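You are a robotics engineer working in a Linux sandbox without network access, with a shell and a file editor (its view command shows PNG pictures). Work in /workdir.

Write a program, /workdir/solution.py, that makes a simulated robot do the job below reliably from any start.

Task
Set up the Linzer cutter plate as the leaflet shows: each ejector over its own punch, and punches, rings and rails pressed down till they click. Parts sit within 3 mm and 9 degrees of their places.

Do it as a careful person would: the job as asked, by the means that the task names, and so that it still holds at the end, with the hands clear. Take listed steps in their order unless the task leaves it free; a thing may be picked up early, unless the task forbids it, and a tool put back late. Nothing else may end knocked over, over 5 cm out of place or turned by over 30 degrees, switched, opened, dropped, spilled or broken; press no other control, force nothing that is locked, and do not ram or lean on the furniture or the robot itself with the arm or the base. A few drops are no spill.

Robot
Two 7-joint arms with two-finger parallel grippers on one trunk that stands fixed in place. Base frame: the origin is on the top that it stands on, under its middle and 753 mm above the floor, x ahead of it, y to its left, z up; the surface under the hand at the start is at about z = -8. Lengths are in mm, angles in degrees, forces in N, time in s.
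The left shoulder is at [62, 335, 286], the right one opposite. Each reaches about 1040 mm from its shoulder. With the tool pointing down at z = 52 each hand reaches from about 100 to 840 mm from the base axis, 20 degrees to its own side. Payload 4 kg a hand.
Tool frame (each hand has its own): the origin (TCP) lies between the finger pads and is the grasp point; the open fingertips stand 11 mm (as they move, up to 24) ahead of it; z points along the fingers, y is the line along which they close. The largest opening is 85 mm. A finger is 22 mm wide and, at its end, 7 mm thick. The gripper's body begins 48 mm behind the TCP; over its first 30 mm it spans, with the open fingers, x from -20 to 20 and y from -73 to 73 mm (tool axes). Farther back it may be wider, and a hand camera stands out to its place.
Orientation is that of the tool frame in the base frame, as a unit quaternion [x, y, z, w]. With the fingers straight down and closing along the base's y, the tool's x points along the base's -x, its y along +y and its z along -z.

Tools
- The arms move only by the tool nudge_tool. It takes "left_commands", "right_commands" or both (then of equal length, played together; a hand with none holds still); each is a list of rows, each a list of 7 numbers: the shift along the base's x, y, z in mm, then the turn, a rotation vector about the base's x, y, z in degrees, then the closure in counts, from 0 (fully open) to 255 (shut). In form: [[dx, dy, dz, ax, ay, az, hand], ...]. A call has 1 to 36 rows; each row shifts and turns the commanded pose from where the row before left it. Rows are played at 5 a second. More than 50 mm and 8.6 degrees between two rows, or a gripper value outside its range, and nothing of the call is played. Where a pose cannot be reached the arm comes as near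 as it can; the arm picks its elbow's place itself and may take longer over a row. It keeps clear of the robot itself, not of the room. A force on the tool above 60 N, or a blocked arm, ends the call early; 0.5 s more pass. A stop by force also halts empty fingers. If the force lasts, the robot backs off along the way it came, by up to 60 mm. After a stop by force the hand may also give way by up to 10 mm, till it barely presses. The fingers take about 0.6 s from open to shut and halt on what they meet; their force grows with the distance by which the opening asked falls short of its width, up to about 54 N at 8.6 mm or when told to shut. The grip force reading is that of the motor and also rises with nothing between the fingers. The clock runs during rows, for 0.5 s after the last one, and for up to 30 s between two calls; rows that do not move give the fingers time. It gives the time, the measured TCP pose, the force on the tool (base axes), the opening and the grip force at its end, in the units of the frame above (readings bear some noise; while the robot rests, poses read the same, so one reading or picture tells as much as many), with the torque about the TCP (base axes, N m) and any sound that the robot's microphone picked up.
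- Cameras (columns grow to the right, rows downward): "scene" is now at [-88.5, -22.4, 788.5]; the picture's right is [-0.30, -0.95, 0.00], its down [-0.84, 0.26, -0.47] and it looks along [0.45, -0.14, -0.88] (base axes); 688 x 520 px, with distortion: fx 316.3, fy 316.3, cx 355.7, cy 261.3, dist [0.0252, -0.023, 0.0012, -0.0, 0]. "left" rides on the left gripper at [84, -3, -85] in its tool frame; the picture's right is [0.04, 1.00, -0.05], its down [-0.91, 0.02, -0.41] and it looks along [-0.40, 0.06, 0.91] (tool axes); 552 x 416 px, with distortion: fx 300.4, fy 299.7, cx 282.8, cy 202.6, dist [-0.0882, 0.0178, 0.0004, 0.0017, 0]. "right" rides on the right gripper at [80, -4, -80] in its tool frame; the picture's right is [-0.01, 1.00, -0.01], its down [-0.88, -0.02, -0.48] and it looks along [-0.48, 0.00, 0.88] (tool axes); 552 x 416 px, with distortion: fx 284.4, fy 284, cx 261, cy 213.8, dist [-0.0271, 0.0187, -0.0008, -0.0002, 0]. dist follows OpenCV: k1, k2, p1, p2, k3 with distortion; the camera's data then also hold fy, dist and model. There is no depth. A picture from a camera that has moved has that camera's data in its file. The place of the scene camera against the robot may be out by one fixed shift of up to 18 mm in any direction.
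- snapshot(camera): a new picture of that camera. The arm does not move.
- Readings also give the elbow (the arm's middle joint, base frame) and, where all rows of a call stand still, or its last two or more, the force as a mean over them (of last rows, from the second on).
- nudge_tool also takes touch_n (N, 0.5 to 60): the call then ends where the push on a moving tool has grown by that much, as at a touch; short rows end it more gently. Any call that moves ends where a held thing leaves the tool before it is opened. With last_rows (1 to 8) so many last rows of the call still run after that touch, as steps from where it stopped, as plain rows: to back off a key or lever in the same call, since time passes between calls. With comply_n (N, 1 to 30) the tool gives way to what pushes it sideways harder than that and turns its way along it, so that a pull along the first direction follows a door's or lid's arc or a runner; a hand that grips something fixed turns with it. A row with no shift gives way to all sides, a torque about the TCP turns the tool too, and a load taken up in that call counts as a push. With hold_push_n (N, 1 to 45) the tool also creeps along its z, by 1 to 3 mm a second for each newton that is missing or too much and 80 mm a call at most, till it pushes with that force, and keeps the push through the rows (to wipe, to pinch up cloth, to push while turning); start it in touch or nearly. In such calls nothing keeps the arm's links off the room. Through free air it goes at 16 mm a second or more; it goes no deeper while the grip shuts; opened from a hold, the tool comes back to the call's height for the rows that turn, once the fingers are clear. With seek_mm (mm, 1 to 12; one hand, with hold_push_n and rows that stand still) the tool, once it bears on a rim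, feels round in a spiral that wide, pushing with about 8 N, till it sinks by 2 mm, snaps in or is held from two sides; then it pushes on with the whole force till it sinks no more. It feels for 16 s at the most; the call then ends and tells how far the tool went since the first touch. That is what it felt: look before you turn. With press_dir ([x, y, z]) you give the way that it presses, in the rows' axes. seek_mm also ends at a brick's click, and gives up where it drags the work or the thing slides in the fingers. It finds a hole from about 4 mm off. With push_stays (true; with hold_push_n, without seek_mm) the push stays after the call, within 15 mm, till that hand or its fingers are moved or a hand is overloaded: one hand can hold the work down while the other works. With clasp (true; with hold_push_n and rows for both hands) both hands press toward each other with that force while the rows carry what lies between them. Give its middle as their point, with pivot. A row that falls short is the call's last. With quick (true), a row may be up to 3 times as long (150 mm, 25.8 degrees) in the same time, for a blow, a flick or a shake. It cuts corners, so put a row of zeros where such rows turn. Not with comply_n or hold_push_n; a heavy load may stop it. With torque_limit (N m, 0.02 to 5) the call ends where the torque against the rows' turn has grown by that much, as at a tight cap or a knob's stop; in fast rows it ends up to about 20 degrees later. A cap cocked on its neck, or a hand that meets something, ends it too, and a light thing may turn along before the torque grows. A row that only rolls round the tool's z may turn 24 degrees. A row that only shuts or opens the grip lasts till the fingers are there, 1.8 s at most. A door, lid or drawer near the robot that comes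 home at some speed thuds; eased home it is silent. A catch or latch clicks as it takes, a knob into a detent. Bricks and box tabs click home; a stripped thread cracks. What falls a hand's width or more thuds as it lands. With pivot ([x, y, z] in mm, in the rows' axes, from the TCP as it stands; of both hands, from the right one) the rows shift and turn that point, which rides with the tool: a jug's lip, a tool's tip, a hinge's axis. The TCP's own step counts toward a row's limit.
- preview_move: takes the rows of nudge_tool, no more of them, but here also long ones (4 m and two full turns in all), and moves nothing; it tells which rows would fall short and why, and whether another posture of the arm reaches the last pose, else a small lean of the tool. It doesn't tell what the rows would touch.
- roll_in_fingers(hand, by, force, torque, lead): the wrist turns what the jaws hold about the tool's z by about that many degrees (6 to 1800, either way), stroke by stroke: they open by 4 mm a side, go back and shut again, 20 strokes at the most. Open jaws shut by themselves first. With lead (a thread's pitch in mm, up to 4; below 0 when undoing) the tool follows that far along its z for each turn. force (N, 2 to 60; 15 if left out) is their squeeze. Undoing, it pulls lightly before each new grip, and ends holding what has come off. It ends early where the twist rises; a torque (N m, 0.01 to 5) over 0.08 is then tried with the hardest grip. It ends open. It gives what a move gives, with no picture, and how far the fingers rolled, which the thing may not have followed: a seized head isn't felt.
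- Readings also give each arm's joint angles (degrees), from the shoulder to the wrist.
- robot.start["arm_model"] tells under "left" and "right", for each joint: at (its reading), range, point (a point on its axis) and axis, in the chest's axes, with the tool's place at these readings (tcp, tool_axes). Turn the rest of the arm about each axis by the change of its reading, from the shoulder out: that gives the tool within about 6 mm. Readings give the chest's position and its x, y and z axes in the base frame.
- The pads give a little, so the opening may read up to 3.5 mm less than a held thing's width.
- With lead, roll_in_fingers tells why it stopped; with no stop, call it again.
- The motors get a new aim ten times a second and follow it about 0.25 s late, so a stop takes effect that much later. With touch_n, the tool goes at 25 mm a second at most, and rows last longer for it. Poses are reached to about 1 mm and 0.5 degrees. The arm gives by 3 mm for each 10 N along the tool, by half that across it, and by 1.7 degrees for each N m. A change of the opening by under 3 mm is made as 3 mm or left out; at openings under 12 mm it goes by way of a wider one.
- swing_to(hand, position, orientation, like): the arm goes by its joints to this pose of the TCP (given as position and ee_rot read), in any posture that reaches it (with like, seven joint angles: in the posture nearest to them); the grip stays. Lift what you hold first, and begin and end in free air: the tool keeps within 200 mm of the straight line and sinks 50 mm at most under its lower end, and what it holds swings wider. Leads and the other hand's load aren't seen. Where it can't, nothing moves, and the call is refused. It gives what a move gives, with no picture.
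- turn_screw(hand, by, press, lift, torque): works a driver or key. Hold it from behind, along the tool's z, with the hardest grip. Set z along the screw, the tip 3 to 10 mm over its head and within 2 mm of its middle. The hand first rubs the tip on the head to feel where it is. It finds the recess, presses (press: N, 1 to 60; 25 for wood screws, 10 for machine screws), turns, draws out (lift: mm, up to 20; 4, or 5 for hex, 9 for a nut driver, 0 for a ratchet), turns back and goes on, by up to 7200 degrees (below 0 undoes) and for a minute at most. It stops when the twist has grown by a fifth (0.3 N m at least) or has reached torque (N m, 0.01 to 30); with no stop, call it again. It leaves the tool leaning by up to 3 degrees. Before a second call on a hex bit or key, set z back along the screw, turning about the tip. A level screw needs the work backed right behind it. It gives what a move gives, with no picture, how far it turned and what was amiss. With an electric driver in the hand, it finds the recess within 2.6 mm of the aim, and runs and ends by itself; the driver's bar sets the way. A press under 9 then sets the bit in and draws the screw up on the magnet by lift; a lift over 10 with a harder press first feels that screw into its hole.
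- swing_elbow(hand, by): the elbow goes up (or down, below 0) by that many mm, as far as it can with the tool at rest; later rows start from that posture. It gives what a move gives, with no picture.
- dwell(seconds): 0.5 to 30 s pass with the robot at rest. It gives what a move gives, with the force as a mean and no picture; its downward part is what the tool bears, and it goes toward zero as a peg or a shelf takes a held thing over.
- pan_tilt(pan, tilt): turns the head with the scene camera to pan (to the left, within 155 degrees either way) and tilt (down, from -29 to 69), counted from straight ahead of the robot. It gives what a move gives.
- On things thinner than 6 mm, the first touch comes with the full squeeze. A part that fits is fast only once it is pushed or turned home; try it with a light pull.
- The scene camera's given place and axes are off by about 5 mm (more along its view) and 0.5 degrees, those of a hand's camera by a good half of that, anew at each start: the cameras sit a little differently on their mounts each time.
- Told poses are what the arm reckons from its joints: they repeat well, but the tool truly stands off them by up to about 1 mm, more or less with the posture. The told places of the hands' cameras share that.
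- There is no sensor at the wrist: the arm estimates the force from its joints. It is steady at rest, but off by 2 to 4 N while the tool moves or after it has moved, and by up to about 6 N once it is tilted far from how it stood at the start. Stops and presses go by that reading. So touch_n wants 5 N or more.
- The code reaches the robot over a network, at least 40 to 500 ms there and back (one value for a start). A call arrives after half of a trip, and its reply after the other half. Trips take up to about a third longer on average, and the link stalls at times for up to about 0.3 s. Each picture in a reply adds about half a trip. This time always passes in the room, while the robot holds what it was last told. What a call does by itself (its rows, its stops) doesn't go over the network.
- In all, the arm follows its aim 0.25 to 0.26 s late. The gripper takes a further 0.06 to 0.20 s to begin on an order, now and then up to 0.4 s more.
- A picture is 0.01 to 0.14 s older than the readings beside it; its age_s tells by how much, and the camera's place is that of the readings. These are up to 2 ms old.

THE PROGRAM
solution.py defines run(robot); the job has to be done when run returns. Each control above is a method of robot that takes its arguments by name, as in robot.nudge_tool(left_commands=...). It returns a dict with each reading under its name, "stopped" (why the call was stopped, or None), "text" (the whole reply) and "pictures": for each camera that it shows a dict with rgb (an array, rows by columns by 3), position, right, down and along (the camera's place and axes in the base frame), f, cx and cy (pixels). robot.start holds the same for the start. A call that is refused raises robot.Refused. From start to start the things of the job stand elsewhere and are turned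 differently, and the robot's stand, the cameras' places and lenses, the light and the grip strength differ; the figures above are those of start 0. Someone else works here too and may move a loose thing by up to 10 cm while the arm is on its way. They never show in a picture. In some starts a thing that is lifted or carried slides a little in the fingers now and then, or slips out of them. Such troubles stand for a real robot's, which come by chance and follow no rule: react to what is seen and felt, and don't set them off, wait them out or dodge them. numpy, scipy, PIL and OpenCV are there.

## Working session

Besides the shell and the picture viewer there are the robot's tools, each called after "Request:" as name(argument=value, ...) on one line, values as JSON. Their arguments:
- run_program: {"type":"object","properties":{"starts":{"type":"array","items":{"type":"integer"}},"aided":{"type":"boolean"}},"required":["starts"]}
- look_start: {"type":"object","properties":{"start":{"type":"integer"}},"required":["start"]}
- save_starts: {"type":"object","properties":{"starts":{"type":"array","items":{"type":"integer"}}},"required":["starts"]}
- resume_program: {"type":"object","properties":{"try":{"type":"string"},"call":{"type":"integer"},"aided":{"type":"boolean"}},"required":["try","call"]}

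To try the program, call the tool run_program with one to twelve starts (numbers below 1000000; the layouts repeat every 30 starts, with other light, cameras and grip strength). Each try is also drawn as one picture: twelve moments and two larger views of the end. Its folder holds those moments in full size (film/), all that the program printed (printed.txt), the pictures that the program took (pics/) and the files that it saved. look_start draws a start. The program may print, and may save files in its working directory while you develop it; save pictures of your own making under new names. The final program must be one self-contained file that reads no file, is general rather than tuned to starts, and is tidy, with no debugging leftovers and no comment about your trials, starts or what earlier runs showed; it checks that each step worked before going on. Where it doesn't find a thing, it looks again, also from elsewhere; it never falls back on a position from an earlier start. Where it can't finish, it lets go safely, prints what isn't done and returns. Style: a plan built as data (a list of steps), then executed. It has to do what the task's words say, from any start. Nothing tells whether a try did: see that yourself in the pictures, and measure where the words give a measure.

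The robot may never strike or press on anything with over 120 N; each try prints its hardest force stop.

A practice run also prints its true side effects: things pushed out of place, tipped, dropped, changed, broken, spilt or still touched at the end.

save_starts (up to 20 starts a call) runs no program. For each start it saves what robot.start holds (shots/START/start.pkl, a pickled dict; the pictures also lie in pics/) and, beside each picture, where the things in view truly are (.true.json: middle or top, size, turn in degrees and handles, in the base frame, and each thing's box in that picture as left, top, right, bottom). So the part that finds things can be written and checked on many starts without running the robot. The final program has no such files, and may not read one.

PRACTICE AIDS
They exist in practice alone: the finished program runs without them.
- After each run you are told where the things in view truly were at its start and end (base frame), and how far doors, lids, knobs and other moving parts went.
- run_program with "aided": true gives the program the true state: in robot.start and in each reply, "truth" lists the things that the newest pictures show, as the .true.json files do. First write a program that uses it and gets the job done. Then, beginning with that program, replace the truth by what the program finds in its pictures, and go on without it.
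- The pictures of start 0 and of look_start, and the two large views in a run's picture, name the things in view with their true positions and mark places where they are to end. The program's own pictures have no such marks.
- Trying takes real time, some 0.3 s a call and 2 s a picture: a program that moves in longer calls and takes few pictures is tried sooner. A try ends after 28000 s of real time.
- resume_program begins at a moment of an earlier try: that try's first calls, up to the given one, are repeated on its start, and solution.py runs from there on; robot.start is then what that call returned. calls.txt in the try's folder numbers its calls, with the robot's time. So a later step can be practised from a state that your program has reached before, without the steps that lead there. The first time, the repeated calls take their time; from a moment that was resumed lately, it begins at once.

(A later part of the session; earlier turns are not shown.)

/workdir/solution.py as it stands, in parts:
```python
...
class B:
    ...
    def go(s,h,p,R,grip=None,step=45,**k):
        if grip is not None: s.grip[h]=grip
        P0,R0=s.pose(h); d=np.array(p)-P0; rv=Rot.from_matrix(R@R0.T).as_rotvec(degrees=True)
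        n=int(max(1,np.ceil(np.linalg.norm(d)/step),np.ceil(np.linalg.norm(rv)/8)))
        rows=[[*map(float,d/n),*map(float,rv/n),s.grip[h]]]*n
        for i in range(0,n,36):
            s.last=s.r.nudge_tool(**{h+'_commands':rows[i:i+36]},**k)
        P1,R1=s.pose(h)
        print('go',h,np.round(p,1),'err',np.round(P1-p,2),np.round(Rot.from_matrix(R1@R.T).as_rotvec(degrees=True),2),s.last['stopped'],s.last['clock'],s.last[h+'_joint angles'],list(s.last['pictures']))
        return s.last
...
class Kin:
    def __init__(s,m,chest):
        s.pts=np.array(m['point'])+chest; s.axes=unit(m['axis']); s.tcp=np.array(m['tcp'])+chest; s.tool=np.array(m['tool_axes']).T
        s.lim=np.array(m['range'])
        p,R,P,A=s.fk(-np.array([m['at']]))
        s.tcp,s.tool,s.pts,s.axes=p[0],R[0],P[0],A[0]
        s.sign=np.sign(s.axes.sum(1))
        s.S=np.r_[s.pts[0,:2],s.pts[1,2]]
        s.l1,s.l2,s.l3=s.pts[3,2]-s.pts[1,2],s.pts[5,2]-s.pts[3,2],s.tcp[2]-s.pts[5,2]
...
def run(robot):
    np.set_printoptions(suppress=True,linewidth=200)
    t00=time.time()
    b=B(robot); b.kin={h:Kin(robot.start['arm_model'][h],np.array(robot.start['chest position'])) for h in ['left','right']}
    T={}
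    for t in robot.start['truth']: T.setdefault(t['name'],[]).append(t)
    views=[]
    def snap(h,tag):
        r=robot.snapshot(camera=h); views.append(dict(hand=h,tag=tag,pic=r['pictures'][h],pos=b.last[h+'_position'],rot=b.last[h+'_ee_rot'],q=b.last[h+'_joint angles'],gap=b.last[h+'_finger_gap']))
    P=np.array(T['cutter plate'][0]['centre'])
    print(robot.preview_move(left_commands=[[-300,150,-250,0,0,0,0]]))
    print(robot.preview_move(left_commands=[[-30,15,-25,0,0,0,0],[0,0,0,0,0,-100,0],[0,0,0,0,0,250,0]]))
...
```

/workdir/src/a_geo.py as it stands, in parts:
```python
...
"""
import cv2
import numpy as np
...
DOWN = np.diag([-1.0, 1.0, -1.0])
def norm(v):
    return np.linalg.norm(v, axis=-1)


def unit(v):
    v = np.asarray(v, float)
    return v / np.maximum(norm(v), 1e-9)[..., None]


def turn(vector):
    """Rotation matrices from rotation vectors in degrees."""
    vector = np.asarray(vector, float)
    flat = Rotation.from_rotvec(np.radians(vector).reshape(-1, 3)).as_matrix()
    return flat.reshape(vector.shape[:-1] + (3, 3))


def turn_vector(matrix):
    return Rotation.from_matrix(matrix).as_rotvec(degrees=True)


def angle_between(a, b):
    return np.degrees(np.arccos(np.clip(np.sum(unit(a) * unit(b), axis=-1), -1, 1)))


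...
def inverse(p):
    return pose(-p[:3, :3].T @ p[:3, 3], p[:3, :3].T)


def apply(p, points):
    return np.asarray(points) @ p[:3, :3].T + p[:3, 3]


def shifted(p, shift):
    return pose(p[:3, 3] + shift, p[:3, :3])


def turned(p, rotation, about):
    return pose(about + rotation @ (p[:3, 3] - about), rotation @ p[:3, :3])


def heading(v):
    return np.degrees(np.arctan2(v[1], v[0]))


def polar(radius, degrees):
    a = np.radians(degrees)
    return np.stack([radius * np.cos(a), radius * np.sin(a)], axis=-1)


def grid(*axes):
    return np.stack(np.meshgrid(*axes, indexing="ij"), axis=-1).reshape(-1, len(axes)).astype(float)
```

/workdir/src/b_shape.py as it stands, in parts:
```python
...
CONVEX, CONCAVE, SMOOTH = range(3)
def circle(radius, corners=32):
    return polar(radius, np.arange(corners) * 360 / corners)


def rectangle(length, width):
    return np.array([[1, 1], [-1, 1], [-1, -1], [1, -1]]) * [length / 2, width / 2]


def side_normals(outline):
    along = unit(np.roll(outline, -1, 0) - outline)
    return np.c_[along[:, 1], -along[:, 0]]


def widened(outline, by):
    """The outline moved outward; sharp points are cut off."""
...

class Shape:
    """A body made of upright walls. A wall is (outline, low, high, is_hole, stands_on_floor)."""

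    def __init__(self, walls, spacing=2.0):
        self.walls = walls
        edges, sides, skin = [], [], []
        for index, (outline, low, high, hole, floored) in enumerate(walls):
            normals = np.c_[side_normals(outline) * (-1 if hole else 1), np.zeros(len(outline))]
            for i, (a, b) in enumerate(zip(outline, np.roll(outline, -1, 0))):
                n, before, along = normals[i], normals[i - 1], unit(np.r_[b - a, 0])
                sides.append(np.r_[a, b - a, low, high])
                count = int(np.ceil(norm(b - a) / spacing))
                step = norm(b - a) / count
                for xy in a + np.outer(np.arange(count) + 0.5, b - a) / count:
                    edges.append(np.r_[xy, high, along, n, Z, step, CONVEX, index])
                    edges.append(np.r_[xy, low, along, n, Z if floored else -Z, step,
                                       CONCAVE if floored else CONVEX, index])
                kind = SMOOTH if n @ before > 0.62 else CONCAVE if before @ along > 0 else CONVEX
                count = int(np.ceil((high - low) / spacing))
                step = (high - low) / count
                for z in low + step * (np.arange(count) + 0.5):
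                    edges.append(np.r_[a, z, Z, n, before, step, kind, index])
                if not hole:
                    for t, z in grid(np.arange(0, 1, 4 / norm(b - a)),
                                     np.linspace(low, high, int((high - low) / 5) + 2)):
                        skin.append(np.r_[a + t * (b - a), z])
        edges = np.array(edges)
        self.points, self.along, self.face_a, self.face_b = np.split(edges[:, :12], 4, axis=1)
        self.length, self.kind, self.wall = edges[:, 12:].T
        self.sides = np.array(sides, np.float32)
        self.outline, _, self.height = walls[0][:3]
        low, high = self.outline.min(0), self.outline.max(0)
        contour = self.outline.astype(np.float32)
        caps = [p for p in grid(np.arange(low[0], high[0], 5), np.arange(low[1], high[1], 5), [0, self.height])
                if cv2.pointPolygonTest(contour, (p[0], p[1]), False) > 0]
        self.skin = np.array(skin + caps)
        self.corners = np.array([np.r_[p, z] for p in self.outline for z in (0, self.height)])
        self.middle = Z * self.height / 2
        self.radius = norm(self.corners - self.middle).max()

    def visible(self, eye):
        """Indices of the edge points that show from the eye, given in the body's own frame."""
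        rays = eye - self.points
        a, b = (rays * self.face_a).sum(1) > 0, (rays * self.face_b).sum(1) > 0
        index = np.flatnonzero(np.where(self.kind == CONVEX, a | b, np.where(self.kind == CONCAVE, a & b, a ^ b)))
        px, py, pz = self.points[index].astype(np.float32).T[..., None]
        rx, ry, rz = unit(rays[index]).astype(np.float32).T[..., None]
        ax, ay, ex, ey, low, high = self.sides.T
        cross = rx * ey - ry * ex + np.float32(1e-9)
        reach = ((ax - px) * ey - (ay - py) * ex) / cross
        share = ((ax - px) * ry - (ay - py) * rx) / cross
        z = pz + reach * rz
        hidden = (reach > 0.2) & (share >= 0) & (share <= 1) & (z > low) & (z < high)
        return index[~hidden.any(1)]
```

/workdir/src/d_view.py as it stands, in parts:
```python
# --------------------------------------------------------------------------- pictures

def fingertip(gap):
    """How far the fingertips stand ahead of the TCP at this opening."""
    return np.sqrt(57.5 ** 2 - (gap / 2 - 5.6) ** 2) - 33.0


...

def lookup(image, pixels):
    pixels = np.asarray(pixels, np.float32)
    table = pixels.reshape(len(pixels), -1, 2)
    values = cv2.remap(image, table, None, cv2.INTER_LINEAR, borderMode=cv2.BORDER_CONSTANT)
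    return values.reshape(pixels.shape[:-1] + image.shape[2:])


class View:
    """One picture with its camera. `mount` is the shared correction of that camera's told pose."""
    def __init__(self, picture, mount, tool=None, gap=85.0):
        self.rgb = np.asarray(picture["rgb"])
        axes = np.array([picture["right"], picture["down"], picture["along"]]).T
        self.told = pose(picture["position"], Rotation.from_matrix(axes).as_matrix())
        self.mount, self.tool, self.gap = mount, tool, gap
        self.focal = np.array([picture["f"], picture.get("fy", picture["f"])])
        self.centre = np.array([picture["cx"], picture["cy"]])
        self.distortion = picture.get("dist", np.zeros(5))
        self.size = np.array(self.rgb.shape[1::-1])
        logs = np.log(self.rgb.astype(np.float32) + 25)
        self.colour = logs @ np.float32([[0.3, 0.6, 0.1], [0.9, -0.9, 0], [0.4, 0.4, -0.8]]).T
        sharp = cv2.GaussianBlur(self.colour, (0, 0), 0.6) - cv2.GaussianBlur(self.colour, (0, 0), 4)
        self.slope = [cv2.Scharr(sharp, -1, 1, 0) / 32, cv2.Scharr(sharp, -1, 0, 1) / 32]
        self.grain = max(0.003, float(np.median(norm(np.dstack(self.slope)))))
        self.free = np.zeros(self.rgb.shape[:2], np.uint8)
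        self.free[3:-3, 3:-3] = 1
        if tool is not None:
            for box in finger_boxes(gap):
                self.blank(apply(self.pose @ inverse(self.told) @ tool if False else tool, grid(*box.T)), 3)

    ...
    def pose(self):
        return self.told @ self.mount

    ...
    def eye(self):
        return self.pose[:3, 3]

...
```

View /workdir/v/a.png

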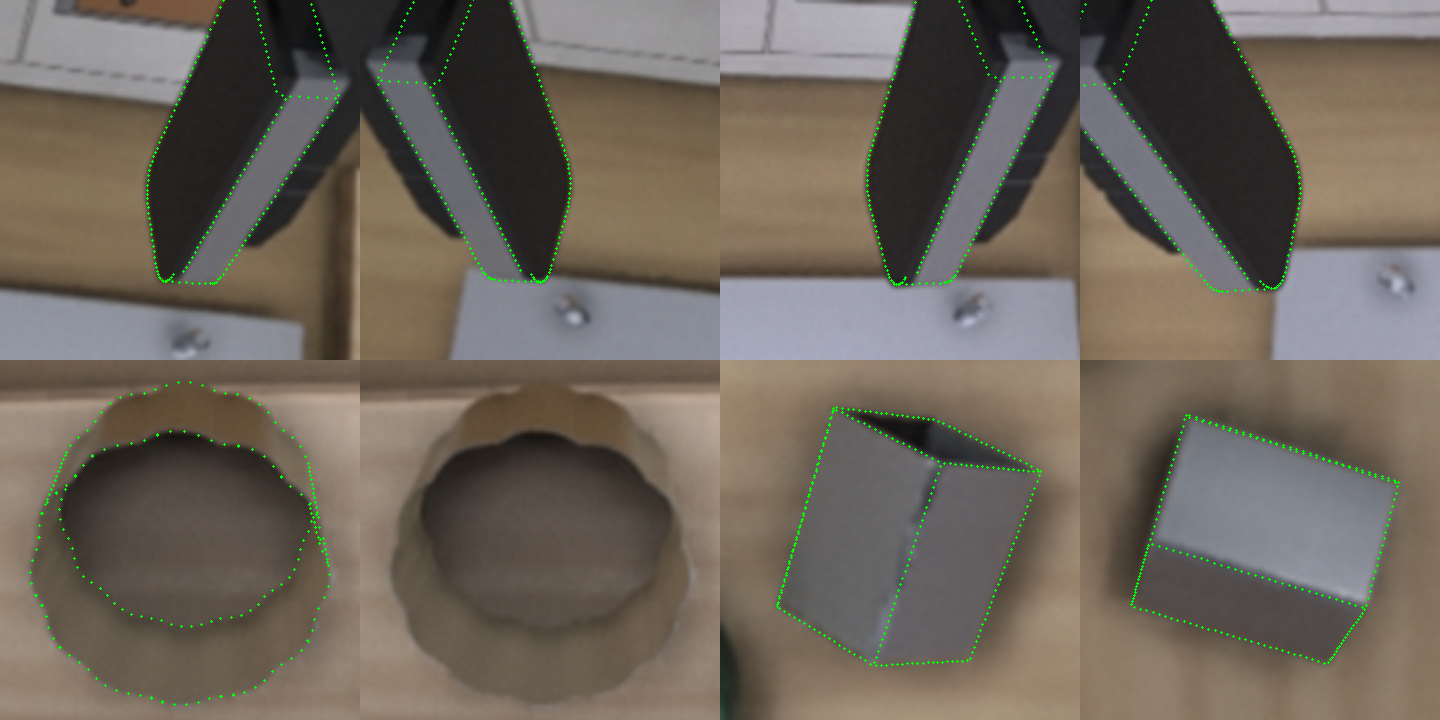

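```bash
cd /workdir; python3 - <<'E'
s=open('src/b_shape.py').read()
s=s[:s.index('class Shape:')]+'''class Shape:
    """A body made of upright walls. A wall is (outline, low, high, is_hole, stands_on_floor)."""

    BOUNDS = np.vstack([np.c_[circle(1, 24), np.zeros(24)], Z, -Z])

    def __init__(self, walls, spacing=2.0):
        edges, sides, solids = [], [], []
        for index, (outline, low, high, hole, floored) in enumerate(walls):
            normals = np.c_[side_normals(outline) * (-1 if hole else 1), np.zeros(len(outline))]
            for i, (a, b) in enumerate(zip(outline, np.roll(outline, -1, 0))):
                n, before, along = normals[i], normals[i - 1], unit(np.r_[b - a, 0])
                sides.append(np.r_[a, b - a, low, high])
                count = int(np.ceil(norm(b - a) / spacing))
                step = norm(b - a) / count
                for xy in a + np.outer(np.arange(count) + 0.5, b - a) / count:
                    edges.append([*xy, high, *along, *n, *Z, step, CONVEX, index])
                    edges.append([*xy, low, *along, *n, *(Z if floored else -Z), step,
                                  CONCAVE if floored else CONVEX, index])
                kind = SMOOTH if n @ before > 0.62 else CONCAVE if before @ along > 0 else CONVEX
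                count = int(np.ceil((high - low) / spacing))
                step = (high - low) / count
                for z in low + step * (np.arange(count) + 0.5):
                    edges.append([*a, z, *Z, *n, *before, step, kind, index])
            if not hole:
                solids.append(np.array([[*p, z] for p in outline for z in (low, high)]))
        edges = np.array(edges)
        self.points, self.along, self.face_a, self.face_b = np.split(edges[:, :12], 4, axis=1)
        self.length, self.kind, self.wall = edges[:, 12:].T
        self.sides = np.array(sides, np.float32)
        self.extents = np.array([(corners @ self.BOUNDS.T).max(0) for corners in solids])
        self.outline, _, self.height = walls[0][:3]
        self.corners = solids[0]
        self.middle = Z * self.height / 2
        self.radius = norm(self.corners - self.middle).max()

    def visible(self, eye):
        """Indices of the edge points that show from the eye, given in the body's own frame."""
        rays = eye - self.points
        a, b = (rays * self.face_a).sum(1) > 0, (rays * self.face_b).sum(1) > 0
        facing = np.where(self.kind == CONVEX, a | b, np.where(self.kind == CONCAVE, a & b, a ^ b))
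        index = np.flatnonzero(facing & (self.length > 0))
        px, py, pz = self.points[index].astype(np.float32).T[..., None]
        rx, ry, rz = unit(rays[index]).astype(np.float32).T[..., None]
        ax, ay, ex, ey, low, high = self.sides.T
        cross = rx * ey - ry * ex + np.float32(1e-9)
        reach = ((ax - px) * ey - (ay - py) * ex) / cross
        share = ((ax - px) * ry - (ay - py) * rx) / cross
        z = pz + reach * rz
        hidden = (reach > 0.2) & (share >= 0) & (share <= 1) & (z > low) & (z < high)
        return index[~hidden.any(1)]

    def distance(self, points):
        """How far the points (in the body's frame) lie outside it; holes count as filled."""
        reach = points @ self.BOUNDS.T
        distance = (reach - self.extents.max(0)).max(1)
        near = distance < 15
        distance[near] = (reach[near][:, None] - self.extents).max(2).min(1)
        return distance


'''
open('src/b_shape.py','w').write(s)
s=open('src/d_view.py').read()
s=s[:s.index('def fingertip')]+s[s.index('def lookup'):]
s=s.replace("apply(self.pose @ inverse(self.told) @ tool if False else tool, grid(*box.T))","apply(tool, grid(*box.T))")
open('src/d_view.py','w').write(s)
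E
cat > src/c_parts.py <<'E'
# --------------------------------------------------------------------------- the kit and the gripper

# Proportions of the kit for a plate 240 mm long; its true scale is measured.
DECK, BOSS, PITCH, PIN_X, PIN_Y, TALL, RECESS = 14.0, 5.0, 74.3, 85.4, 58.3, 29.0, 4.2
HALF_HEART = np.array([[11.25, 0.7], [12.5, 4.5], [11.4, 8.5], [8.35, 11.05], [4.1, 10.95]])
FIGURES = {  # core outline, the punch's margin around it, turns that map it onto itself
    "star": (polar(np.tile([12.45, 6.4], 5), 90 + 36 * np.arange(10)), 1.0, 5),
    "heart": (np.vstack([[0, -12.05], HALF_HEART, [0, 7.25], HALF_HEART[::-1] * [-1, 1]]), 0.0, 1),
    "diamond": (np.array([[9.7, 0], [0, 13.55], [-9.7, 0], [0, -13.55]]), 0.65, 2),
}


def figure(name, play=0.0):
    core, margin, _ = FIGURES[name]
    return widened(core, margin + play)


def flutes(radius, corners):
    a = np.arange(corners) * 360 / corners
    return polar(radius + 0.52 * np.cos(np.radians(12 * a)) - 0.09 * np.cos(np.radians(24 * a)), a)


def scaled(walls, scale, spacing):
    return Shape([(o * scale, low * scale, high * scale, *rest) for o, low, high, *rest in walls], spacing)


def plate_shape(scale, pockets=(), spacing=3.0):
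    walls = [(rectangle(239.1, 139.2), 0, DECK, False, False)]
    for x in (-PITCH, 0, PITCH):
        walls.append((circle(21.9) + [x, 0], DECK, DECK + BOSS - 0.3, False, True))
    for x, name in zip((-PITCH, 0, PITCH), pockets):
        walls.append((figure(name, 1.1 if name == "diamond" else 0.75) + [x, 0], DECK, DECK + BOSS - 0.3, True, True))
    for centre in rectangle(2 * PIN_X, 2 * PIN_Y):
        walls.append((circle(3, 10) + centre, DECK, DECK + 11.5, False, True))
    return scaled(walls, scale, spacing)


def part_shape(kind, name, scale, spacing):
    if kind == "punch":
        return scaled([(figure(name), 0, TALL, False, False)], scale, spacing)
    if kind == "ejector":
        return scaled([(circle(21.35), 0.4, 14.8, False, False),
                       (figure(name, 1.3 if name == "diamond" else 0.95), 0.4, 14.8, True, False)], scale, spacing)
    if kind == "rail":
        holes = [(circle(3.5, 10) + [x, 0], 0.3, TALL - 0.3, True, False) for x in (-PIN_X, PIN_X)]
        return scaled([(rectangle(220.6, 18), 0.3, TALL - 0.3, False, False)] + holes, scale, 2 * spacing)
    corners = 72 if spacing < 3 else 36
    ring = scaled([(flutes(23.55, corners), 0, TALL, False, False),
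                   (flutes(23.5, corners), 0, TALL, True, False)], scale, 1.3 * spacing)
    below_bevel = (ring.wall == 0) & (ring.points[:, 2] < ring.height - 1)
    ring.points[below_bevel, :2] *= 1.045
    ring.outline, ring.corners = ring.outline * 1.045, ring.corners * [1.045, 1.045, 1]
    ring.extents[:, :-2] *= 1.045
    return ring


def slab(length, width, height, spacing=8.0):
    return Shape([(rectangle(length, width), 0, height, False, False)], spacing)


def fingertip(gap):
    """How far the fingertips stand ahead of the TCP at this opening."""
    return np.sqrt(57.5 ** 2 - (gap / 2 - 5.6) ** 2) - 33.0


def closure_for(gap):
    return float(np.interp(gap, [0, 11.2, 21.6, 31.7, 41.6, 52.1, 85], [252, 220, 190, 160, 130, 100, 0]))


def finger_boxes(gap):
    """The fingers and their links as boxes (low corner, high corner) in the tool frame."""
    tip, half = fingertip(gap), gap / 2
    boxes = np.array([[[-11, half, tip - 15], [11, half + 7.5, tip]],
                      [[-11, half, tip - 38], [11, half + 15, tip - 15]],
                      [[-14, half, tip - 44], [14, half + 24, tip - 38]],
                      [[-20, half, tip - 62], [20, half + 32, tip - 44]],
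                      [[-20, 0, -95], [20, 58 + 0.4 * half, tip - 59]]])
    return np.concatenate([boxes, np.sort(boxes * [1, -1, 1], axis=1)])


def box_skin(box, spacing):
    points = grid(*[np.linspace(a, b, int((b - a) / spacing) + 2) for a, b in np.transpose(box)])
    return points[(np.isclose(points, box[0]) | np.isclose(points, box[1])).any(1)]


BODY_BOXES = [[[-38, -38, -145], [38, 38, -70]],    # palm
              [[38, -28, -122], [112, 28, -72]],    # hand camera
              [[-46, -50, -205], [80, 50, -145]]]   # wrist


@lru_cache(maxsize=None)
def gripper_skin(gap):
    """Points on the gripper's surface in the tool frame, for an opening in whole mm."""
    spacings = [5, 8, 14, 18, 30] * 2 + [35] * 3
    return np.vstack([box_skin(box, s) for box, s in zip([*finger_boxes(gap), *np.array(BODY_BOXES)], spacings)])


def pad_model(gap):
    """The two finger pads as a shape, and its pose in the tool frame."""
    arc = polar(5.3, np.linspace(0, 90, 5)) + [5.7, -5.3]
    outline = np.vstack([[11, -35], arc, arc[::-1] * [-1, 1], [-11, -35]])
    pads = Shape([(outline, gap / 2, gap / 2 + 6.4, False, False),
                  (outline, -gap / 2 - 6.4, -gap / 2, False, False)], 1.0)
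    x, y, z = pads.points.T
    rubber = (x > 10.99) & (abs(z) < gap / 2 + 0.01)
    z[rubber] += 1.15 * np.sign(z[rubber])
    pads.length[y < -33] = 0
    return pads, pose(Z * fingertip(gap), turn(90 * X))


class Thing:
    """A body on the table; its pose is None while its place is unknown."""

    def __init__(self, name, shape, at=None):
        self.name, self.shape, self.pose = name, shape, at

    @property
    def middle(self):
        return apply(self.pose, self.shape.middle)


class Part(Thing):
    def __init__(self, kind, figure_name, scale):
        super().__init__(f"{figure_name} {kind}".strip(), part_shape(kind, figure_name, scale, 2.0))
        self.kind, self.figure, self.seat = kind, figure_name, None
        self.sketch = part_shape(kind, figure_name, scale, 4.5)
        self.fold = FIGURES[figure_name][2] if figure_name else {"ring": 12, "rail": 2}[kind]
        self.flip = turned(np.eye(4), turn(180 * Y), self.shape.corners.mean(0) * Z)
        self.symmetries = [pose(rotation=turn(Z * 360 * k / self.fold)) for k in range(self.fold)]


E
sed -i 's/^import cv2/from functools import lru_cache\nfrom itertools import permutations\n\nimport cv2/' src/a_geo.py
cat > src/g_arm.py <<'E'
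# --------------------------------------------------------------------------- arms

class Trouble(Exception):
    """A step went wrong in a way that a fresh look and a new attempt may mend."""


class Linkage:
    """An arm's kinematics, from the model that the robot tells."""

    def __init__(self, model, chest):
        self.points, self.axes = np.array(model["point"]) + chest, unit(model["axis"])
        self.tcp, self.tool = np.array(model["tcp"]) + chest, np.array(model["tool_axes"]).T
        self.low, self.high = np.array(model["range"]).T
        self.tcp, self.tool, self.points, self.axes = (v[0] for v in self.forward(-np.array([model["at"]])))
        self.shoulder = np.r_[self.points[0, :2], self.points[1, 2]]
        self.upper, self.fore, self.hand = np.diff([*self.points[1::2, 2], self.tcp[2]])

    def forward(self, postures):
        """TCP positions, tool axes, joint points and joint axes for rows of joint angles."""
        rotation, shift, points, axes = np.tile(np.eye(3), (len(postures), 1, 1)), 0.0, [], []
        for point, axis, angles in zip(self.points, self.axes, np.transpose(postures)):
            points.append(rotation @ point + shift)
            axes.append(rotation @ axis)
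            rotation = rotation @ turn(angles[:, None] * axis)
            shift = points[-1] - rotation @ point
        return rotation @ self.tcp + shift, rotation @ self.tool, np.stack(points, 1), np.stack(axes, 1)

    def follow(self, postures, goal, rounds=7):
        """Bends each posture by the least that reaches the goal; keeps those within the joints' ranges."""
        for _ in range(rounds):
            tcp, tool, points, axes = self.forward(postures)
            error = np.c_[(goal[:3, 3] - tcp) / 300, np.radians(turn_vector(goal[:3, :3] @ tool.transpose(0, 2, 1)))]
            rates = np.concatenate([np.cross(axes, tcp[:, None] - points) / 300, axes], axis=2)
            step = rates @ np.linalg.solve(rates.transpose(0, 2, 1) @ rates + 1e-4 * np.eye(6), error[..., None])
            postures = postures + np.clip(np.degrees(step[..., 0]), -20, 20)
        return postures[(abs(error).max(1) < 0.004) & (self.room(postures).min(1) > 1.5)]

    def room(self, postures):
        return np.minimum(postures - self.low, self.high - postures)

    def postures(self, goal):
        """Postures that reach the goal, with the elbow swung to several sides."""
        reach = goal[:3, 3] - self.hand * goal[:3, 2] - self.shoulder
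        span, way = norm(reach), unit(reach)
        if not 225 < span < self.upper + self.fore - 8:
            return np.empty((0, 7))
        along = (span ** 2 + self.upper ** 2 - self.fore ** 2) / (2 * span)
        up = unit(Z - way * way[2])
        swings = polar(np.sqrt(self.upper ** 2 - along ** 2), np.repeat([-45, -30, -15, 0, 15, 30, 45], 4))
        elbows = way * along + swings @ [up, np.cross(way, up)]
        flips = [np.resize([1, 1, -1, -1], len(elbows)), 1, np.resize([1, -1], len(elbows))]
        frame, angles = np.tile(np.eye(3), (len(elbows), 1, 1)), []
        for limb, flip in zip([elbows, reach - elbows, goal[None, :3, 2]], flips):
            local = (unit(limb)[:, None] @ frame)[:, 0]
            angles += [heading(local.T * flip), flip * angle_between(local, Z)]
            frame = frame @ turn(angles[-2][:, None] * Z) @ turn(angles[-1][:, None] * Y)
        angles.append(heading((frame.transpose(0, 2, 1) @ goal[:3, :3] @ self.tool.T)[:, :, 0].T))
        return self.follow(np.transpose(angles) * np.sign(self.axes.sum(1)), goal, 4)

    def strain(self, postures):
        """Grows as postures near the joints' ends, straighten the wrist or swing the elbow aside."""
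        _, _, points, axes = self.forward(postures)
        cramped = (np.maximum(0, [30, 20, 30, 8, 30, 20, 40] - self.room(postures)) ** 2).sum(1) / 60
        return (cramped + 10 * axes[:, 3, 2] ** 2 + np.maximum(0, 18 - abs(postures[:, 5])) / 3
                + (postures[:, [0, 2, 4]] ** 2).sum(1) / 100 ** 2)

    def spine(self, postures):
        """Points along the middle of the upper arm, forearm and wrist."""
        points = self.forward(postures)[2]
        return np.concatenate([points[:, 2:], (points[:, 2:-1] + points[:, 3:]) / 2], axis=1)


class Arm:
    """One arm with its gripper and camera."""

    def __init__(self, robot, side, readings):
        self.robot, self.side, self.readings = robot, side, readings
        self.outward = 1 if side == "left" else -1
        self.linkage = Linkage(robot.start["arm_model"][side], np.array(robot.start["chest position"]))
        self.mount, self.aim, self.closure = np.eye(4), self.tool, 0.0
        self.held, self.hold = None, None
        self.told_camera = inverse(self.tool) @ View(robot.start["pictures"][side], self.mount).told

    def reading(self, name):
        return np.array(self.readings[f"{self.side}_{name}"], float)

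    @property
    def tool(self):
        return pose(self.reading("position"), Rotation.from_quat(self.reading("ee_rot")).as_matrix())

    @property
    def posture(self):
        return self.reading("joint angles")

    @property
    def gap(self):
        return float(self.reading("finger_gap"))

    def look(self):
        picture = self.robot.snapshot(camera=self.side)["pictures"][self.side]
        view = View(picture, self.mount, self.tool, self.gap)
        keep_view(self, picture)  # DEV
        return view

    def looking_at(self, target, distance, bearing, slant):
        """The tool pose that puts the camera at this bearing from the target and this far off the vertical."""
        camera = self.told_camera @ self.mount
        ray = camera[:3, :3] @ unit([0, -0.2, 1])
        lean = np.degrees(np.arctan2(-ray[0], ray[2])) - slant
        rotation = turn(Z * (bearing + 180)) @ turn(Y * lean) @ DOWN
        return pose(target - rotation @ (camera[:3, 3] + distance * ray), rotation)

    def rows(self, path, stride=45.0):
        rows = []
        for a, b in zip([self.aim] + path, path):
            step = np.r_[b[:3, 3] - a[:3, 3], turn_vector(b[:3, :3] @ a[:3, :3].T)]
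            count = int(max(1, np.ceil(norm(step[:3]) / stride), np.ceil(norm(step[3:]) / 8.4)))
            rows += [[*map(float, step / count), self.closure]] * count
        return rows

    def play(self, rows, **options):
        reply = self.robot.nudge_tool(**{f"{self.side}_commands": rows}, **options)
        self.readings.update(reply)
        note_reply(self, reply, rows, options)  # DEV
        return reply

    def can_follow(self, path):
        rows = self.rows(path)
        while len(rows) > 36:
            pairs = [np.array(rows[i:i + 2]) for i in range(0, len(rows), 2)]
            rows = [[*map(float, pair[:, :6].sum(0)), self.closure] for pair in pairs]
        reply = self.robot.preview_move(**{f"{self.side}_commands": rows})
        if "fall short" in reply["text"]: log("preview", reply["text"][:200])  # DEV
        return "fall short" not in reply["text"]

    def move(self, *path, stride=45.0, **options):
        """Moves along straight lines through the poses. Gives the reason if it was stopped."""
        rows = self.rows(list(path), stride)
        for first in range(0, len(rows), 36):
            stopped = self.play(rows[first:first + 36], **options)["stopped"]
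            if stopped:
                self.aim = self.tool
                return stopped
        self.aim = path[-1]
        return None

    def swing(self, goal, posture):
        try:
            reply = self.robot.swing_to(hand=self.side, position=goal[:3, 3].tolist(), like=posture.tolist(),
                                        orientation=Rotation.from_matrix(goal[:3, :3]).as_quat().tolist())
        except self.robot.Refused as refusal:
            raise Trouble(f"the {self.side} arm cannot get there") from refusal
        self.readings.update(reply)
        note_reply(self, reply, None, {})  # DEV
        self.aim = self.tool if reply["stopped"] else goal

    def set_gap(self, gap):
        self.closure = 255.0 if gap <= 0 else closure_for(gap)
        self.play([[0.0] * 6 + [self.closure]])

    def miss(self, goal):
        """How far the tool is from the goal: mm, degrees."""
        return norm(goal[:3, 3] - self.tool[:3, 3]), norm(turn_vector(goal[:3, :3] @ self.tool[:3, :3].T))


E
cat > src/h_world.py <<'E'
# --------------------------------------------------------------------------- free space

class Space:
    """What stands on the table, and moves that keep clear of it."""

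    def __init__(self, robot):
        self.robot = robot
        readings = dict(robot.start)
        self.arms = [Arm(robot, side, readings) for side in ("left", "right")]
        self.floor, self.scale = -5.0, 1.0
        self.plate = self.leaflet = None
        self.boards, self.parts, self.clutter = [], [], []
        post = Shape([(circle(62, 12), 0, 330, False, False)], 50)
        mast = Shape([(circle(75, 12), 0, 850, False, False)], 50)
        self.posts = [Thing("arm's foot", post, pose(arm.linkage.shoulder * [1, 1, 0] - 20 * Z)) for arm in self.arms]
        self.posts.append(Thing("mast", mast, pose(-20 * Z)))

    def things(self, but=()):
        everything = [self.plate, self.leaflet, *self.boards, *self.parts, *self.clutter, *self.posts]
        but = [*but, *(arm.held for arm in self.arms)]
        return [thing for thing in everything if thing not in but and thing and thing.pose is not None]

    def other(self, arm):
        return self.arms[arm is self.arms[0]]

    def clearance(self, points, but=(), enough=40.0):
        """The least distance from the points to the table, the walls behind the leaflet, or any thing."""
        least = min(enough, points[:, 2].min() - self.floor)
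        low, high = points.min(0), points.max(0)
        for thing in self.things(but):
            if norm(np.clip(thing.middle, low, high) - thing.middle) < thing.shape.radius + enough:
                local = apply(inverse(thing.pose), points)
                least = min(least, thing.shape.distance(local).min())
        if self.leaflet:
            right = self.leaflet.pose[:3, 0]
            offsets = points - self.leaflet.middle
            least = min(least, 690 + (offsets @ right).min(), 90 - (offsets @ np.cross(Z, right)).max())
        return least

    def hand_clearance(self, arm, tool, gap=None, but=()):
        points = gripper_skin(round(arm.gap if gap is None else gap))
        if arm.held and gap is None:
            points = np.vstack([points, apply(arm.hold, arm.held.sketch.points)])
        return self.clearance(apply(tool, points), but)

    def limbs_clear(self, arm, postures):
        return self.clearance(arm.linkage.spine(postures).reshape(-1, 3), self.posts[:2], 70) > 58

    def best_posture(self, arm, goal, near=None):
        """The most comfortable posture for the goal and its cost, or (None, inf)."""
        postures = arm.linkage.postures(goal)
        if len(postures):
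            costs = arm.linkage.strain(postures)
            if near is not None:
                costs = costs + abs(postures - near).max(1) / 90
            for k in np.argsort(costs):
                if self.limbs_clear(arm, postures[k:k + 1]):
                    return postures[k], costs[k]
        return None, np.inf

    def route(self, arm, goal, posture):
        """The lowest clear path: straight up, across as the joints would sweep, and straight down."""
        start = arm.tool
        needed = min(14.0, self.hand_clearance(arm, start) + 6, self.hand_clearance(arm, goal) + 6)
        for rise in (0, 25, 50, 85, 130, 190, 260):
            level = min(start[2, 3], goal[2, 3]) + rise
            tops = [shifted(end, Z * max(level - end[2, 3], rise / 3)) for end in (start, goal)]
            ends = [arm.linkage.follow(q[None], top) for q, top in zip((arm.posture, posture), tops)]
            first, last = (end[0] if len(end) else q for end, q in zip(ends, (arm.posture, posture)))
            sweep = np.linspace(first, last, 40)
            tcp, tool = arm.linkage.forward(sweep)[:2]
            turning = norm(turn_vector(tool[1:] @ tool[:-1].transpose(0, 2, 1))).max() / 8.2
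            sweep = np.linspace(first, last, int(39 * max(turning, norm(np.diff(tcp, axis=0)).max() / 40)) + 2)
            path = [pose(*pair) for pair in zip(*arm.linkage.forward(sweep)[:2])]
            path[0], path[-1] = tops
            if self.limbs_clear(arm, sweep) and all(self.hand_clearance(arm, p) > needed for p in path):
                return path, last
        raise Trouble(f"the {arm.side} hand has no clear way")

    def travel(self, arm, goal):
        """Takes the hand through free air to the goal."""
        posture, _ = self.best_posture(arm, goal, arm.posture)
        if posture is None:
            raise Trouble(f"the {arm.side} hand cannot reach there")
        path, last = self.route(arm, goal, posture)
        if arm.can_follow(path + [goal]):
            stopped = arm.move(*path, goal)
            if stopped:
                raise Trouble(f"the {arm.side} hand was stopped on its way: {stopped}")
            log("travel", arm.side, goal[:3, 3], len(path), posture.round(), (arm.posture - posture).round())  # DEV
        if arm.miss(goal)[0] > 4 or arm.miss(goal)[1] > 2 or abs(arm.posture - posture).max() > 60:
            path, last = self.route(arm, goal, posture)
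            arm.move(path[0])
            arm.swing(path[-1], last)
            arm.move(goal)
        if arm.miss(goal)[0] > 4 or arm.miss(goal)[1] > 2:
            arm.aim = arm.tool
            raise Trouble(f"the {arm.side} hand fell short")


E
cat > src/y_dev.py <<'E'
import pickle as _pickle, time as _time  # DEV
_LOG = dict(views=[], notes=[], t0=_time.time(), tag='', calls=0)  # DEV
np.set_printoptions(precision=2, suppress=True, linewidth=200)  # DEV
def log(*a): print(f"[{_time.time() - _LOG['t0']:.0f} v{len(_LOG['views'])}]", *a)  # DEV
def keep_view(arm, picture): _LOG['views'].append(dict(hand=arm.side, tag=_LOG['tag'], pic=picture, tool=arm.tool, gap=arm.gap, truth=arm.readings.get('truth'), clock=arm.readings['clock']))  # DEV
def keep(**k): _LOG['notes'].append(dict(n=len(_LOG['views']), **k))  # DEV
def dump(**k): _pickle.dump({**_LOG, **k}, open('log.pkl', 'wb'))  # DEV
def note_reply(arm, r, rows, options):  # DEV
    extra = [l for l in r['text'].split('\n') if not l.startswith(('left_', 'right_', 'chest', 'head', 'clock', 'left joints', 'right joints'))]  # DEV
    if extra or options or rows is None: log('  reply', arm.side, 'swing' if rows is None else len(rows), options, r['clock'], arm.tool[:3, 3], 'F', arm.reading('force'), 'gap', arm.gap, extra)  # DEV
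E
cat > build.py <<'E'
import glob,sys,re
s=''.join(open(f).read() for f in sorted(glob.glob('/workdir/src/*.py')))
args=sys.argv[1:]
if 'final' in args:
    s=''.join(l for l in s.splitlines(True) if not l.rstrip().endswith('# DEV'))
for a in args:
    if a.endswith('.py'): s+=open(a).read()
compile(s,'solution.py','exec')
open('/workdir/solution.py','w').write(s.rstrip()+'\n'); print(len(s.splitlines()),'lines')
E
cat > t_survey.py <<'E'
def run(robot):
    w=Space(robot); T={t['name']:t for t in robot.start['truth']}
    p=T['cutter plate']; P=np.array(p['centre'])*[1,1,0]+[0,0,-5]; at=pose(P,turn(Z*p['yaw']))
    w.plate=Thing('plate',plate_shape(1),at)
    w.leaflet=Thing('leaflet',slab(460,340,3),at@pose([0,240,135],turn(54*X)))
    def park(a): w.travel(a,a.looking_at(np.array([330,np.clip(P[1]+a.outward*520,-760,560),0]),330,90*a.outward,0))
    try:
        park(w.arms[1])
        for a in w.arms:
            _LOG['tag']='plate'
            for b,s,d in [(180,5,230),(180+a.outward*80,20,210)][::-1]:
                w.travel(a,a.looking_at(P+15*Z,d,b,s)); a.look()
            _LOG['tag']='survey'
            for off in (40,160,280,400,520):
                w.travel(a,a.looking_at(np.array([335,P[1]+a.outward*off,0]),310,90*a.outward,0)); a.look()
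    except Trouble as e: log('trouble',e)
    dump(start=robot.start); log('done')
E
python3 build.py t_survey.py
```

```text
728 lines
```

Request:
run_program(starts=[1,8], aided=true)

```text
start 1: the program ran to its end; ended at 78 s after 48 calls; force stops 0; side effects: none; picture: runs/005_start1/film.png
truly, at the start (base frame, mm): star ejector middle [386.0, 337.0, 20.0], turned 65.0 degrees; heart ejector middle [240.0, 388.0, 20.0], turned -94.0 degrees; diamond ejector middle [411.0, 280.0, 20.0], turned 77.0 degrees; star punch middle [254.0, 280.0, 27.0], turned -130.0 degrees; fluted ring middle [315.0, -217.0, 27.0], turned -133.0 degrees; heart punch middle [465.0, 191.0, 24.0], turned -92.0 degrees; fluted ring middle [201.0, -233.0, 22.0], turned 21.0 degrees; diamond punch middle [230.0, 200.0, 23.0], turned 171.0 degrees; fluted ring middle [182.0, -133.0, 14.0], turned 29.0 degrees; roller rail middle [415.0, -274.0, 21.0], turned -104.0 degrees; roller rail middle [277.0, -352.0, 21.0], turned 74.0 degrees; cutter plate leaflet middle [600.0, -20.0, 136.0], turned -90.0 degrees; ring board middle [354.0, -293.0, 6.0], turned -90.0 degrees; punch board middle [359.0, 257.0, 6.0], turned -90.0 degrees; cutter plate middle [357.0, -18.0, 14.0], turned -90.0 degrees
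truly, at the end (base frame, mm): star ejector middle [386.0, 337.0, 20.0], turned 65.0 degrees; heart ejector middle [240.0, 388.0, 20.0], turned -94.0 degrees; diamond ejector middle [411.0, 280.0, 20.0], turned 77.0 degrees; star punch middle [254.0, 280.0, 27.0], turned -130.0 degrees; fluted ring middle [315.0, -217.0, 27.0], turned -133.0 degrees; heart punch middle [465.0, 191.0, 24.0], turned -92.0 degrees; fluted ring middle [201.0, -233.0, 22.0], turned 21.0 degrees; diamond punch middle [230.0, 200.0, 23.0], turned 171.0 degrees; fluted ring middle [182.0, -133.0, 14.0], turned 29.0 degrees; roller rail middle [415.0, -274.0, 21.0], turned -104.0 degrees; roller rail middle [277.0, -352.0, 21.0], turned 74.0 degrees; green towel middle [297.0, -601.0, 26.0], its own corners [[333.0, -561.0, 4.0], [192.0, -643.0, 27.0], [317.0, -544.0, 2.0], [443.0, -579.0, 5.0]], 16% lying open; punch board middle [359.0, 257.0, 6.0], turned -90.0 degrees; ring board middle [354.0, -293.0, 6.0], turned -90.0 degrees
[7 v0] travel right [ 329.43 -489.86  227.24] 36 [-13.   3.   0. 123.  23.  52. -91.] [40. -1. 42.  1. -2. -1.  3.]
[10 v0] travel left [371.92  -0.88 138.09] 11 [51. 34.  0. 94.  7. 58. 45.] [ -9.   1. -14.  -1.   9.   2.  -8.]
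[14 v1] travel left [407.2  -30.34 148.6 ] 12 [ 43.  38.   0.  84.  -5.  64. 139.] [-23.   7. -41.  -1.  29.   3. -23.]
[20 v2] travel left [320.18 -40.09 213.66] 35 [  75.   32.   26.   84.   -6.   76. -139.] [ 6.  2. 11.  0. -6.  1.  5.]
[23 v3] travel left [320.18  79.91 213.66] 5 [  77.   21.   36.  103.   -4.   67. -130.] [ 2.  0.  4.  0. -2. -0.  2.]
[25 v4] travel left [320.18 199.91 213.66] 5 [  36.    9.    0.  116.   11.   62. -132.] [37.  2. 44.  1. -8. -1. 11.]
[28 v5] travel left [320.18 319.91 213.66] 5 [  16.    3.    0.  124.   14.   57. -113.] [46. -0. 49.  1. -2. -0.  4.]
[31 v6] travel left [320.18 439.91 213.66] 5 [-10.   2.   0. 125.  15.  52. -88.] [56. -1. 58.  1. -1. -0.  3.]
[36 v7] travel right [360.82 -26.01 127.25] 25 [ 46.  29.   0. 105.   1.  47.  53.] [ -8.   1. -12.  -0.   8.   1.  -8.]
[40 v8] travel right [393.87 -15.93 140.97] 12 [ 24.  40. -23.  87.   6.  66. 134.] [ -9.   4. -16.  -0.  12.   2. -10.]
[47 v9] travel right [334.13  -9.86 207.24] 35 [  72.   33.   26.   86.   -1.   78. -138.] [11.  4. 18.  0. -9.  1.  9.]
[50 v10] travel right [ 334.13 -129.86  207.24] 5 [  73.   23.   35.  105.    2.   68. -130.] [ 9.  3. 13.  0. -5.  0.  6.]
[53 v11] travel right [ 334.13 -249.86  207.24] 5 [  33.   11.    0.  118.   18.   63. -133.] [ 43.   3.  53.   1. -11.  -3.  16.]
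[55 v12] travel right [ 334.13 -369.86  207.24] 5 [  12.    6.    0.  125.   22.   56. -116.] [52.  2. 58.  1. -7. -2. 10.]
[58 v13] travel right [ 334.13 -489.86  207.24] 5 [-13.   6.   0. 125.  25.  48. -94.] [ 58.   3.  65.   1. -11.  -3.  14.]
[61 v13]   reply right swing {} 76.0 [ 334.3 -489.3  206.8] F [-0.6  0.4 -0.4] gap 85.1 []
[63 v14] done

start 8: the program ran to its end; ended at 10 s after 8 calls; force stops 0; side effects: none; picture: runs/005_start8/film.png
truly, at the start (base frame, mm): star ejector middle [250.0, 150.0, 7.0], turned 59.0 degrees; heart ejector middle [270.0, 1.0, 20.0], turned -75.0 degrees; diamond ejector middle [328.0, -35.0, 20.0], turned 44.0 degrees; star punch middle [184.0, 46.0, 14.0], turned 73.0 degrees; fluted ring middle [252.0, -525.0, 27.0], turned -132.0 degrees; heart punch middle [235.0, -253.0, 11.0], turned -88.0 degrees; fluted ring middle [203.0, -503.0, 27.0], turned -74.0 degrees; diamond punch middle [405.0, -98.0, 23.0], turned -71.0 degrees; fluted ring middle [166.0, -631.0, 14.0], turned -137.0 degrees; roller rail middle [350.0, -581.0, 27.0], turned 102.0 degrees; roller rail middle [454.0, -647.0, 21.0], turned 65.0 degrees; cutter plate leaflet middle [590.0, -307.0, 122.0], turned -88.0 degrees; ring board middle [321.0, -575.0, 6.0], turned -86.0 degrees; punch board middle [340.0, -10.0, 6.0], turned -91.0 degrees; green towel middle [265.0, -868.0, 26.0], its own corners [[302.0, -827.0, 3.0], [160.0, -908.0, 27.0], [286.0, -810.0, 1.0], [412.0, -848.0, 5.0]], 16% lying open; cutter plate middle [333.0, -285.0, 13.0], turned -91.0 degrees
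truly, at the end (base frame, mm): star ejector middle [250.0, 150.0, 7.0], turned 59.0 degrees; heart ejector middle [270.0, 1.0, 20.0], turned -75.0 degrees; diamond ejector middle [328.0, -35.0, 20.0], turned 44.0 degrees; star punch middle [184.0, 46.0, 14.0], turned 73.0 degrees; fluted ring middle [252.0, -525.0, 27.0], turned -132.0 degrees; heart punch middle [235.0, -253.0, 11.0], turned -88.0 degrees; fluted ring middle [203.0, -503.0, 27.0], turned -74.0 degrees; diamond punch middle [405.0, -98.0, 23.0], turned -71.0 degrees; fluted ring middle [166.0, -631.0, 14.0], turned -137.0 degrees; roller rail middle [350.0, -581.0, 27.0], turned 102.0 degrees; roller rail middle [454.0, -647.0, 21.0], turned 65.0 degrees; cutter plate middle [333.0, -285.0, 13.0], turned -91.0 degrees; cutter plate leaflet middle [590.0, -307.0, 122.0], turned -88.0 degrees; ring board middle [321.0, -575.0, 6.0], turned -86.0 degrees; green towel middle [265.0, -868.0, 26.0], its own corners [[302.0, -827.0, 3.0], [160.0, -908.0, 27.0], [286.0, -810.0, 1.0], [412.0, -848.0, 5.0]], 16% lying open; punch board middle [340.0, -10.0, 6.0], turned -91.0 degrees
[3 v0] travel right [ 313.63 -708.22  226.32] 13 [-49.  16.   0. 106.  15.  46. -50.] [-3.  0. -4. -0.  1.  1. -1.]
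[5 v0] travel left [ 327.27 -268.93  140.12] 11 [68. 66.  0. 26.  5. 96. 32.] [  3.   0.  15.   0. -13.   0.   4.]
[8 v1] travel left [ 379.26 -276.05  151.76] 11 [ 60.  66.   0.  23.  -5.  94. 120.] [-0. -0. -1.  0.  1. -0. -0.]
[9 v2] trouble the left hand cannot reach there
[9 v2] done
```

```bash
cd /workdir; cat runs/00[56]*/printed.txt | cut -c1-250
```

```text
[7 v0] travel right [ 329.43 -489.86  227.24] 36 [-13.   3.   0. 123.  23.  52. -91.] [40. -1. 42.  1. -2. -1.  3.]
[10 v0] travel left [371.92  -0.88 138.09] 11 [51. 34.  0. 94.  7. 58. 45.] [ -9.   1. -14.  -1.   9.   2.  -8.]
[14 v1] travel left [407.2  -30.34 148.6 ] 12 [ 43.  38.   0.  84.  -5.  64. 139.] [-23.   7. -41.  -1.  29.   3. -23.]
[20 v2] travel left [320.18 -40.09 213.66] 35 [  75.   32.   26.   84.   -6.   76. -139.] [ 6.  2. 11.  0. -6.  1.  5.]
[23 v3] travel left [320.18  79.91 213.66] 5 [  77.   21.   36.  103.   -4.   67. -130.] [ 2.  0.  4.  0. -2. -0.  2.]
[25 v4] travel left [320.18 199.91 213.66] 5 [  36.    9.    0.  116.   11.   62. -132.] [37.  2. 44.  1. -8. -1. 11.]
[28 v5] travel left [320.18 319.91 213.66] 5 [  16.    3.    0.  124.   14.   57. -113.] [46. -0. 49.  1. -2. -0.  4.]
[31 v6] travel left [320.18 439.91 213.66] 5 [-10.   2.   0. 125.  15.  52. -88.] [56. -1. 58.  1. -1. -0.  3.]
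[36 v7] travel right [360.82 -26.01 127.25] 25 [ 46.  29.   0. 105.   1.  47.  53.] [ -8.   1. -12.  -0.   8.   1.  -8.]
[40 v8] travel right [393.87 -15.93 140.97] 12 [ 24.  40. -23.  87.   6.  66. 134.] [ -9.   4. -16.  -0.  12.   2. -10.]
[47 v9] travel right [334.13  -9.86 207.24] 35 [  72.   33.   26.   86.   -1.   78. -138.] [11.  4. 18.  0. -9.  1.  9.]
[50 v10] travel right [ 334.13 -129.86  207.24] 5 [  73.   23.   35.  105.    2.   68. -130.] [ 9.  3. 13.  0. -5.  0.  6.]
[53 v11] travel right [ 334.13 -249.86  207.24] 5 [  33.   11.    0.  118.   18.   63. -133.] [ 43.   3.  53.   1. -11.  -3.  16.]
[55 v12] travel right [ 334.13 -369.86  207.24] 5 [  12.    6.    0.  125.   22.   56. -116.] [52.  2. 58.  1. -7. -2. 10.]
[58 v13] travel right [ 334.13 -489.86  207.24] 5 [-13.   6.   0. 125.  25.  48. -94.] [ 58.   3.  65.   1. -11.  -3.  14.]
[61 v13]   reply right swing {} 76.0 [ 334.3 -489.3  206.8] F [-0.6  0.4 -0.4] gap 85.1 []
[63 v14] done
[3 v0] travel right [ 313.63 -708.22  226.32] 13 [-49.  16.   0. 106.  15.  46. -50.] [-3.  0. -4. -0.  1.  1. -1.]
[5 v0] travel left [ 327.27 -268.93  140.12] 11 [68. 66.  0. 26.  5. 96. 32.] [  3.   0.  15.   0. -13.   0.   4.]
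[8 v1] travel left [ 379.26 -276.05  151.76] 11 [ 60.  66.   0.  23.  -5.  94. 120.] [-0. -0. -1.  0.  1. -0. -0.]
[9 v2] trouble the left hand cannot reach there
[9 v2] done
```

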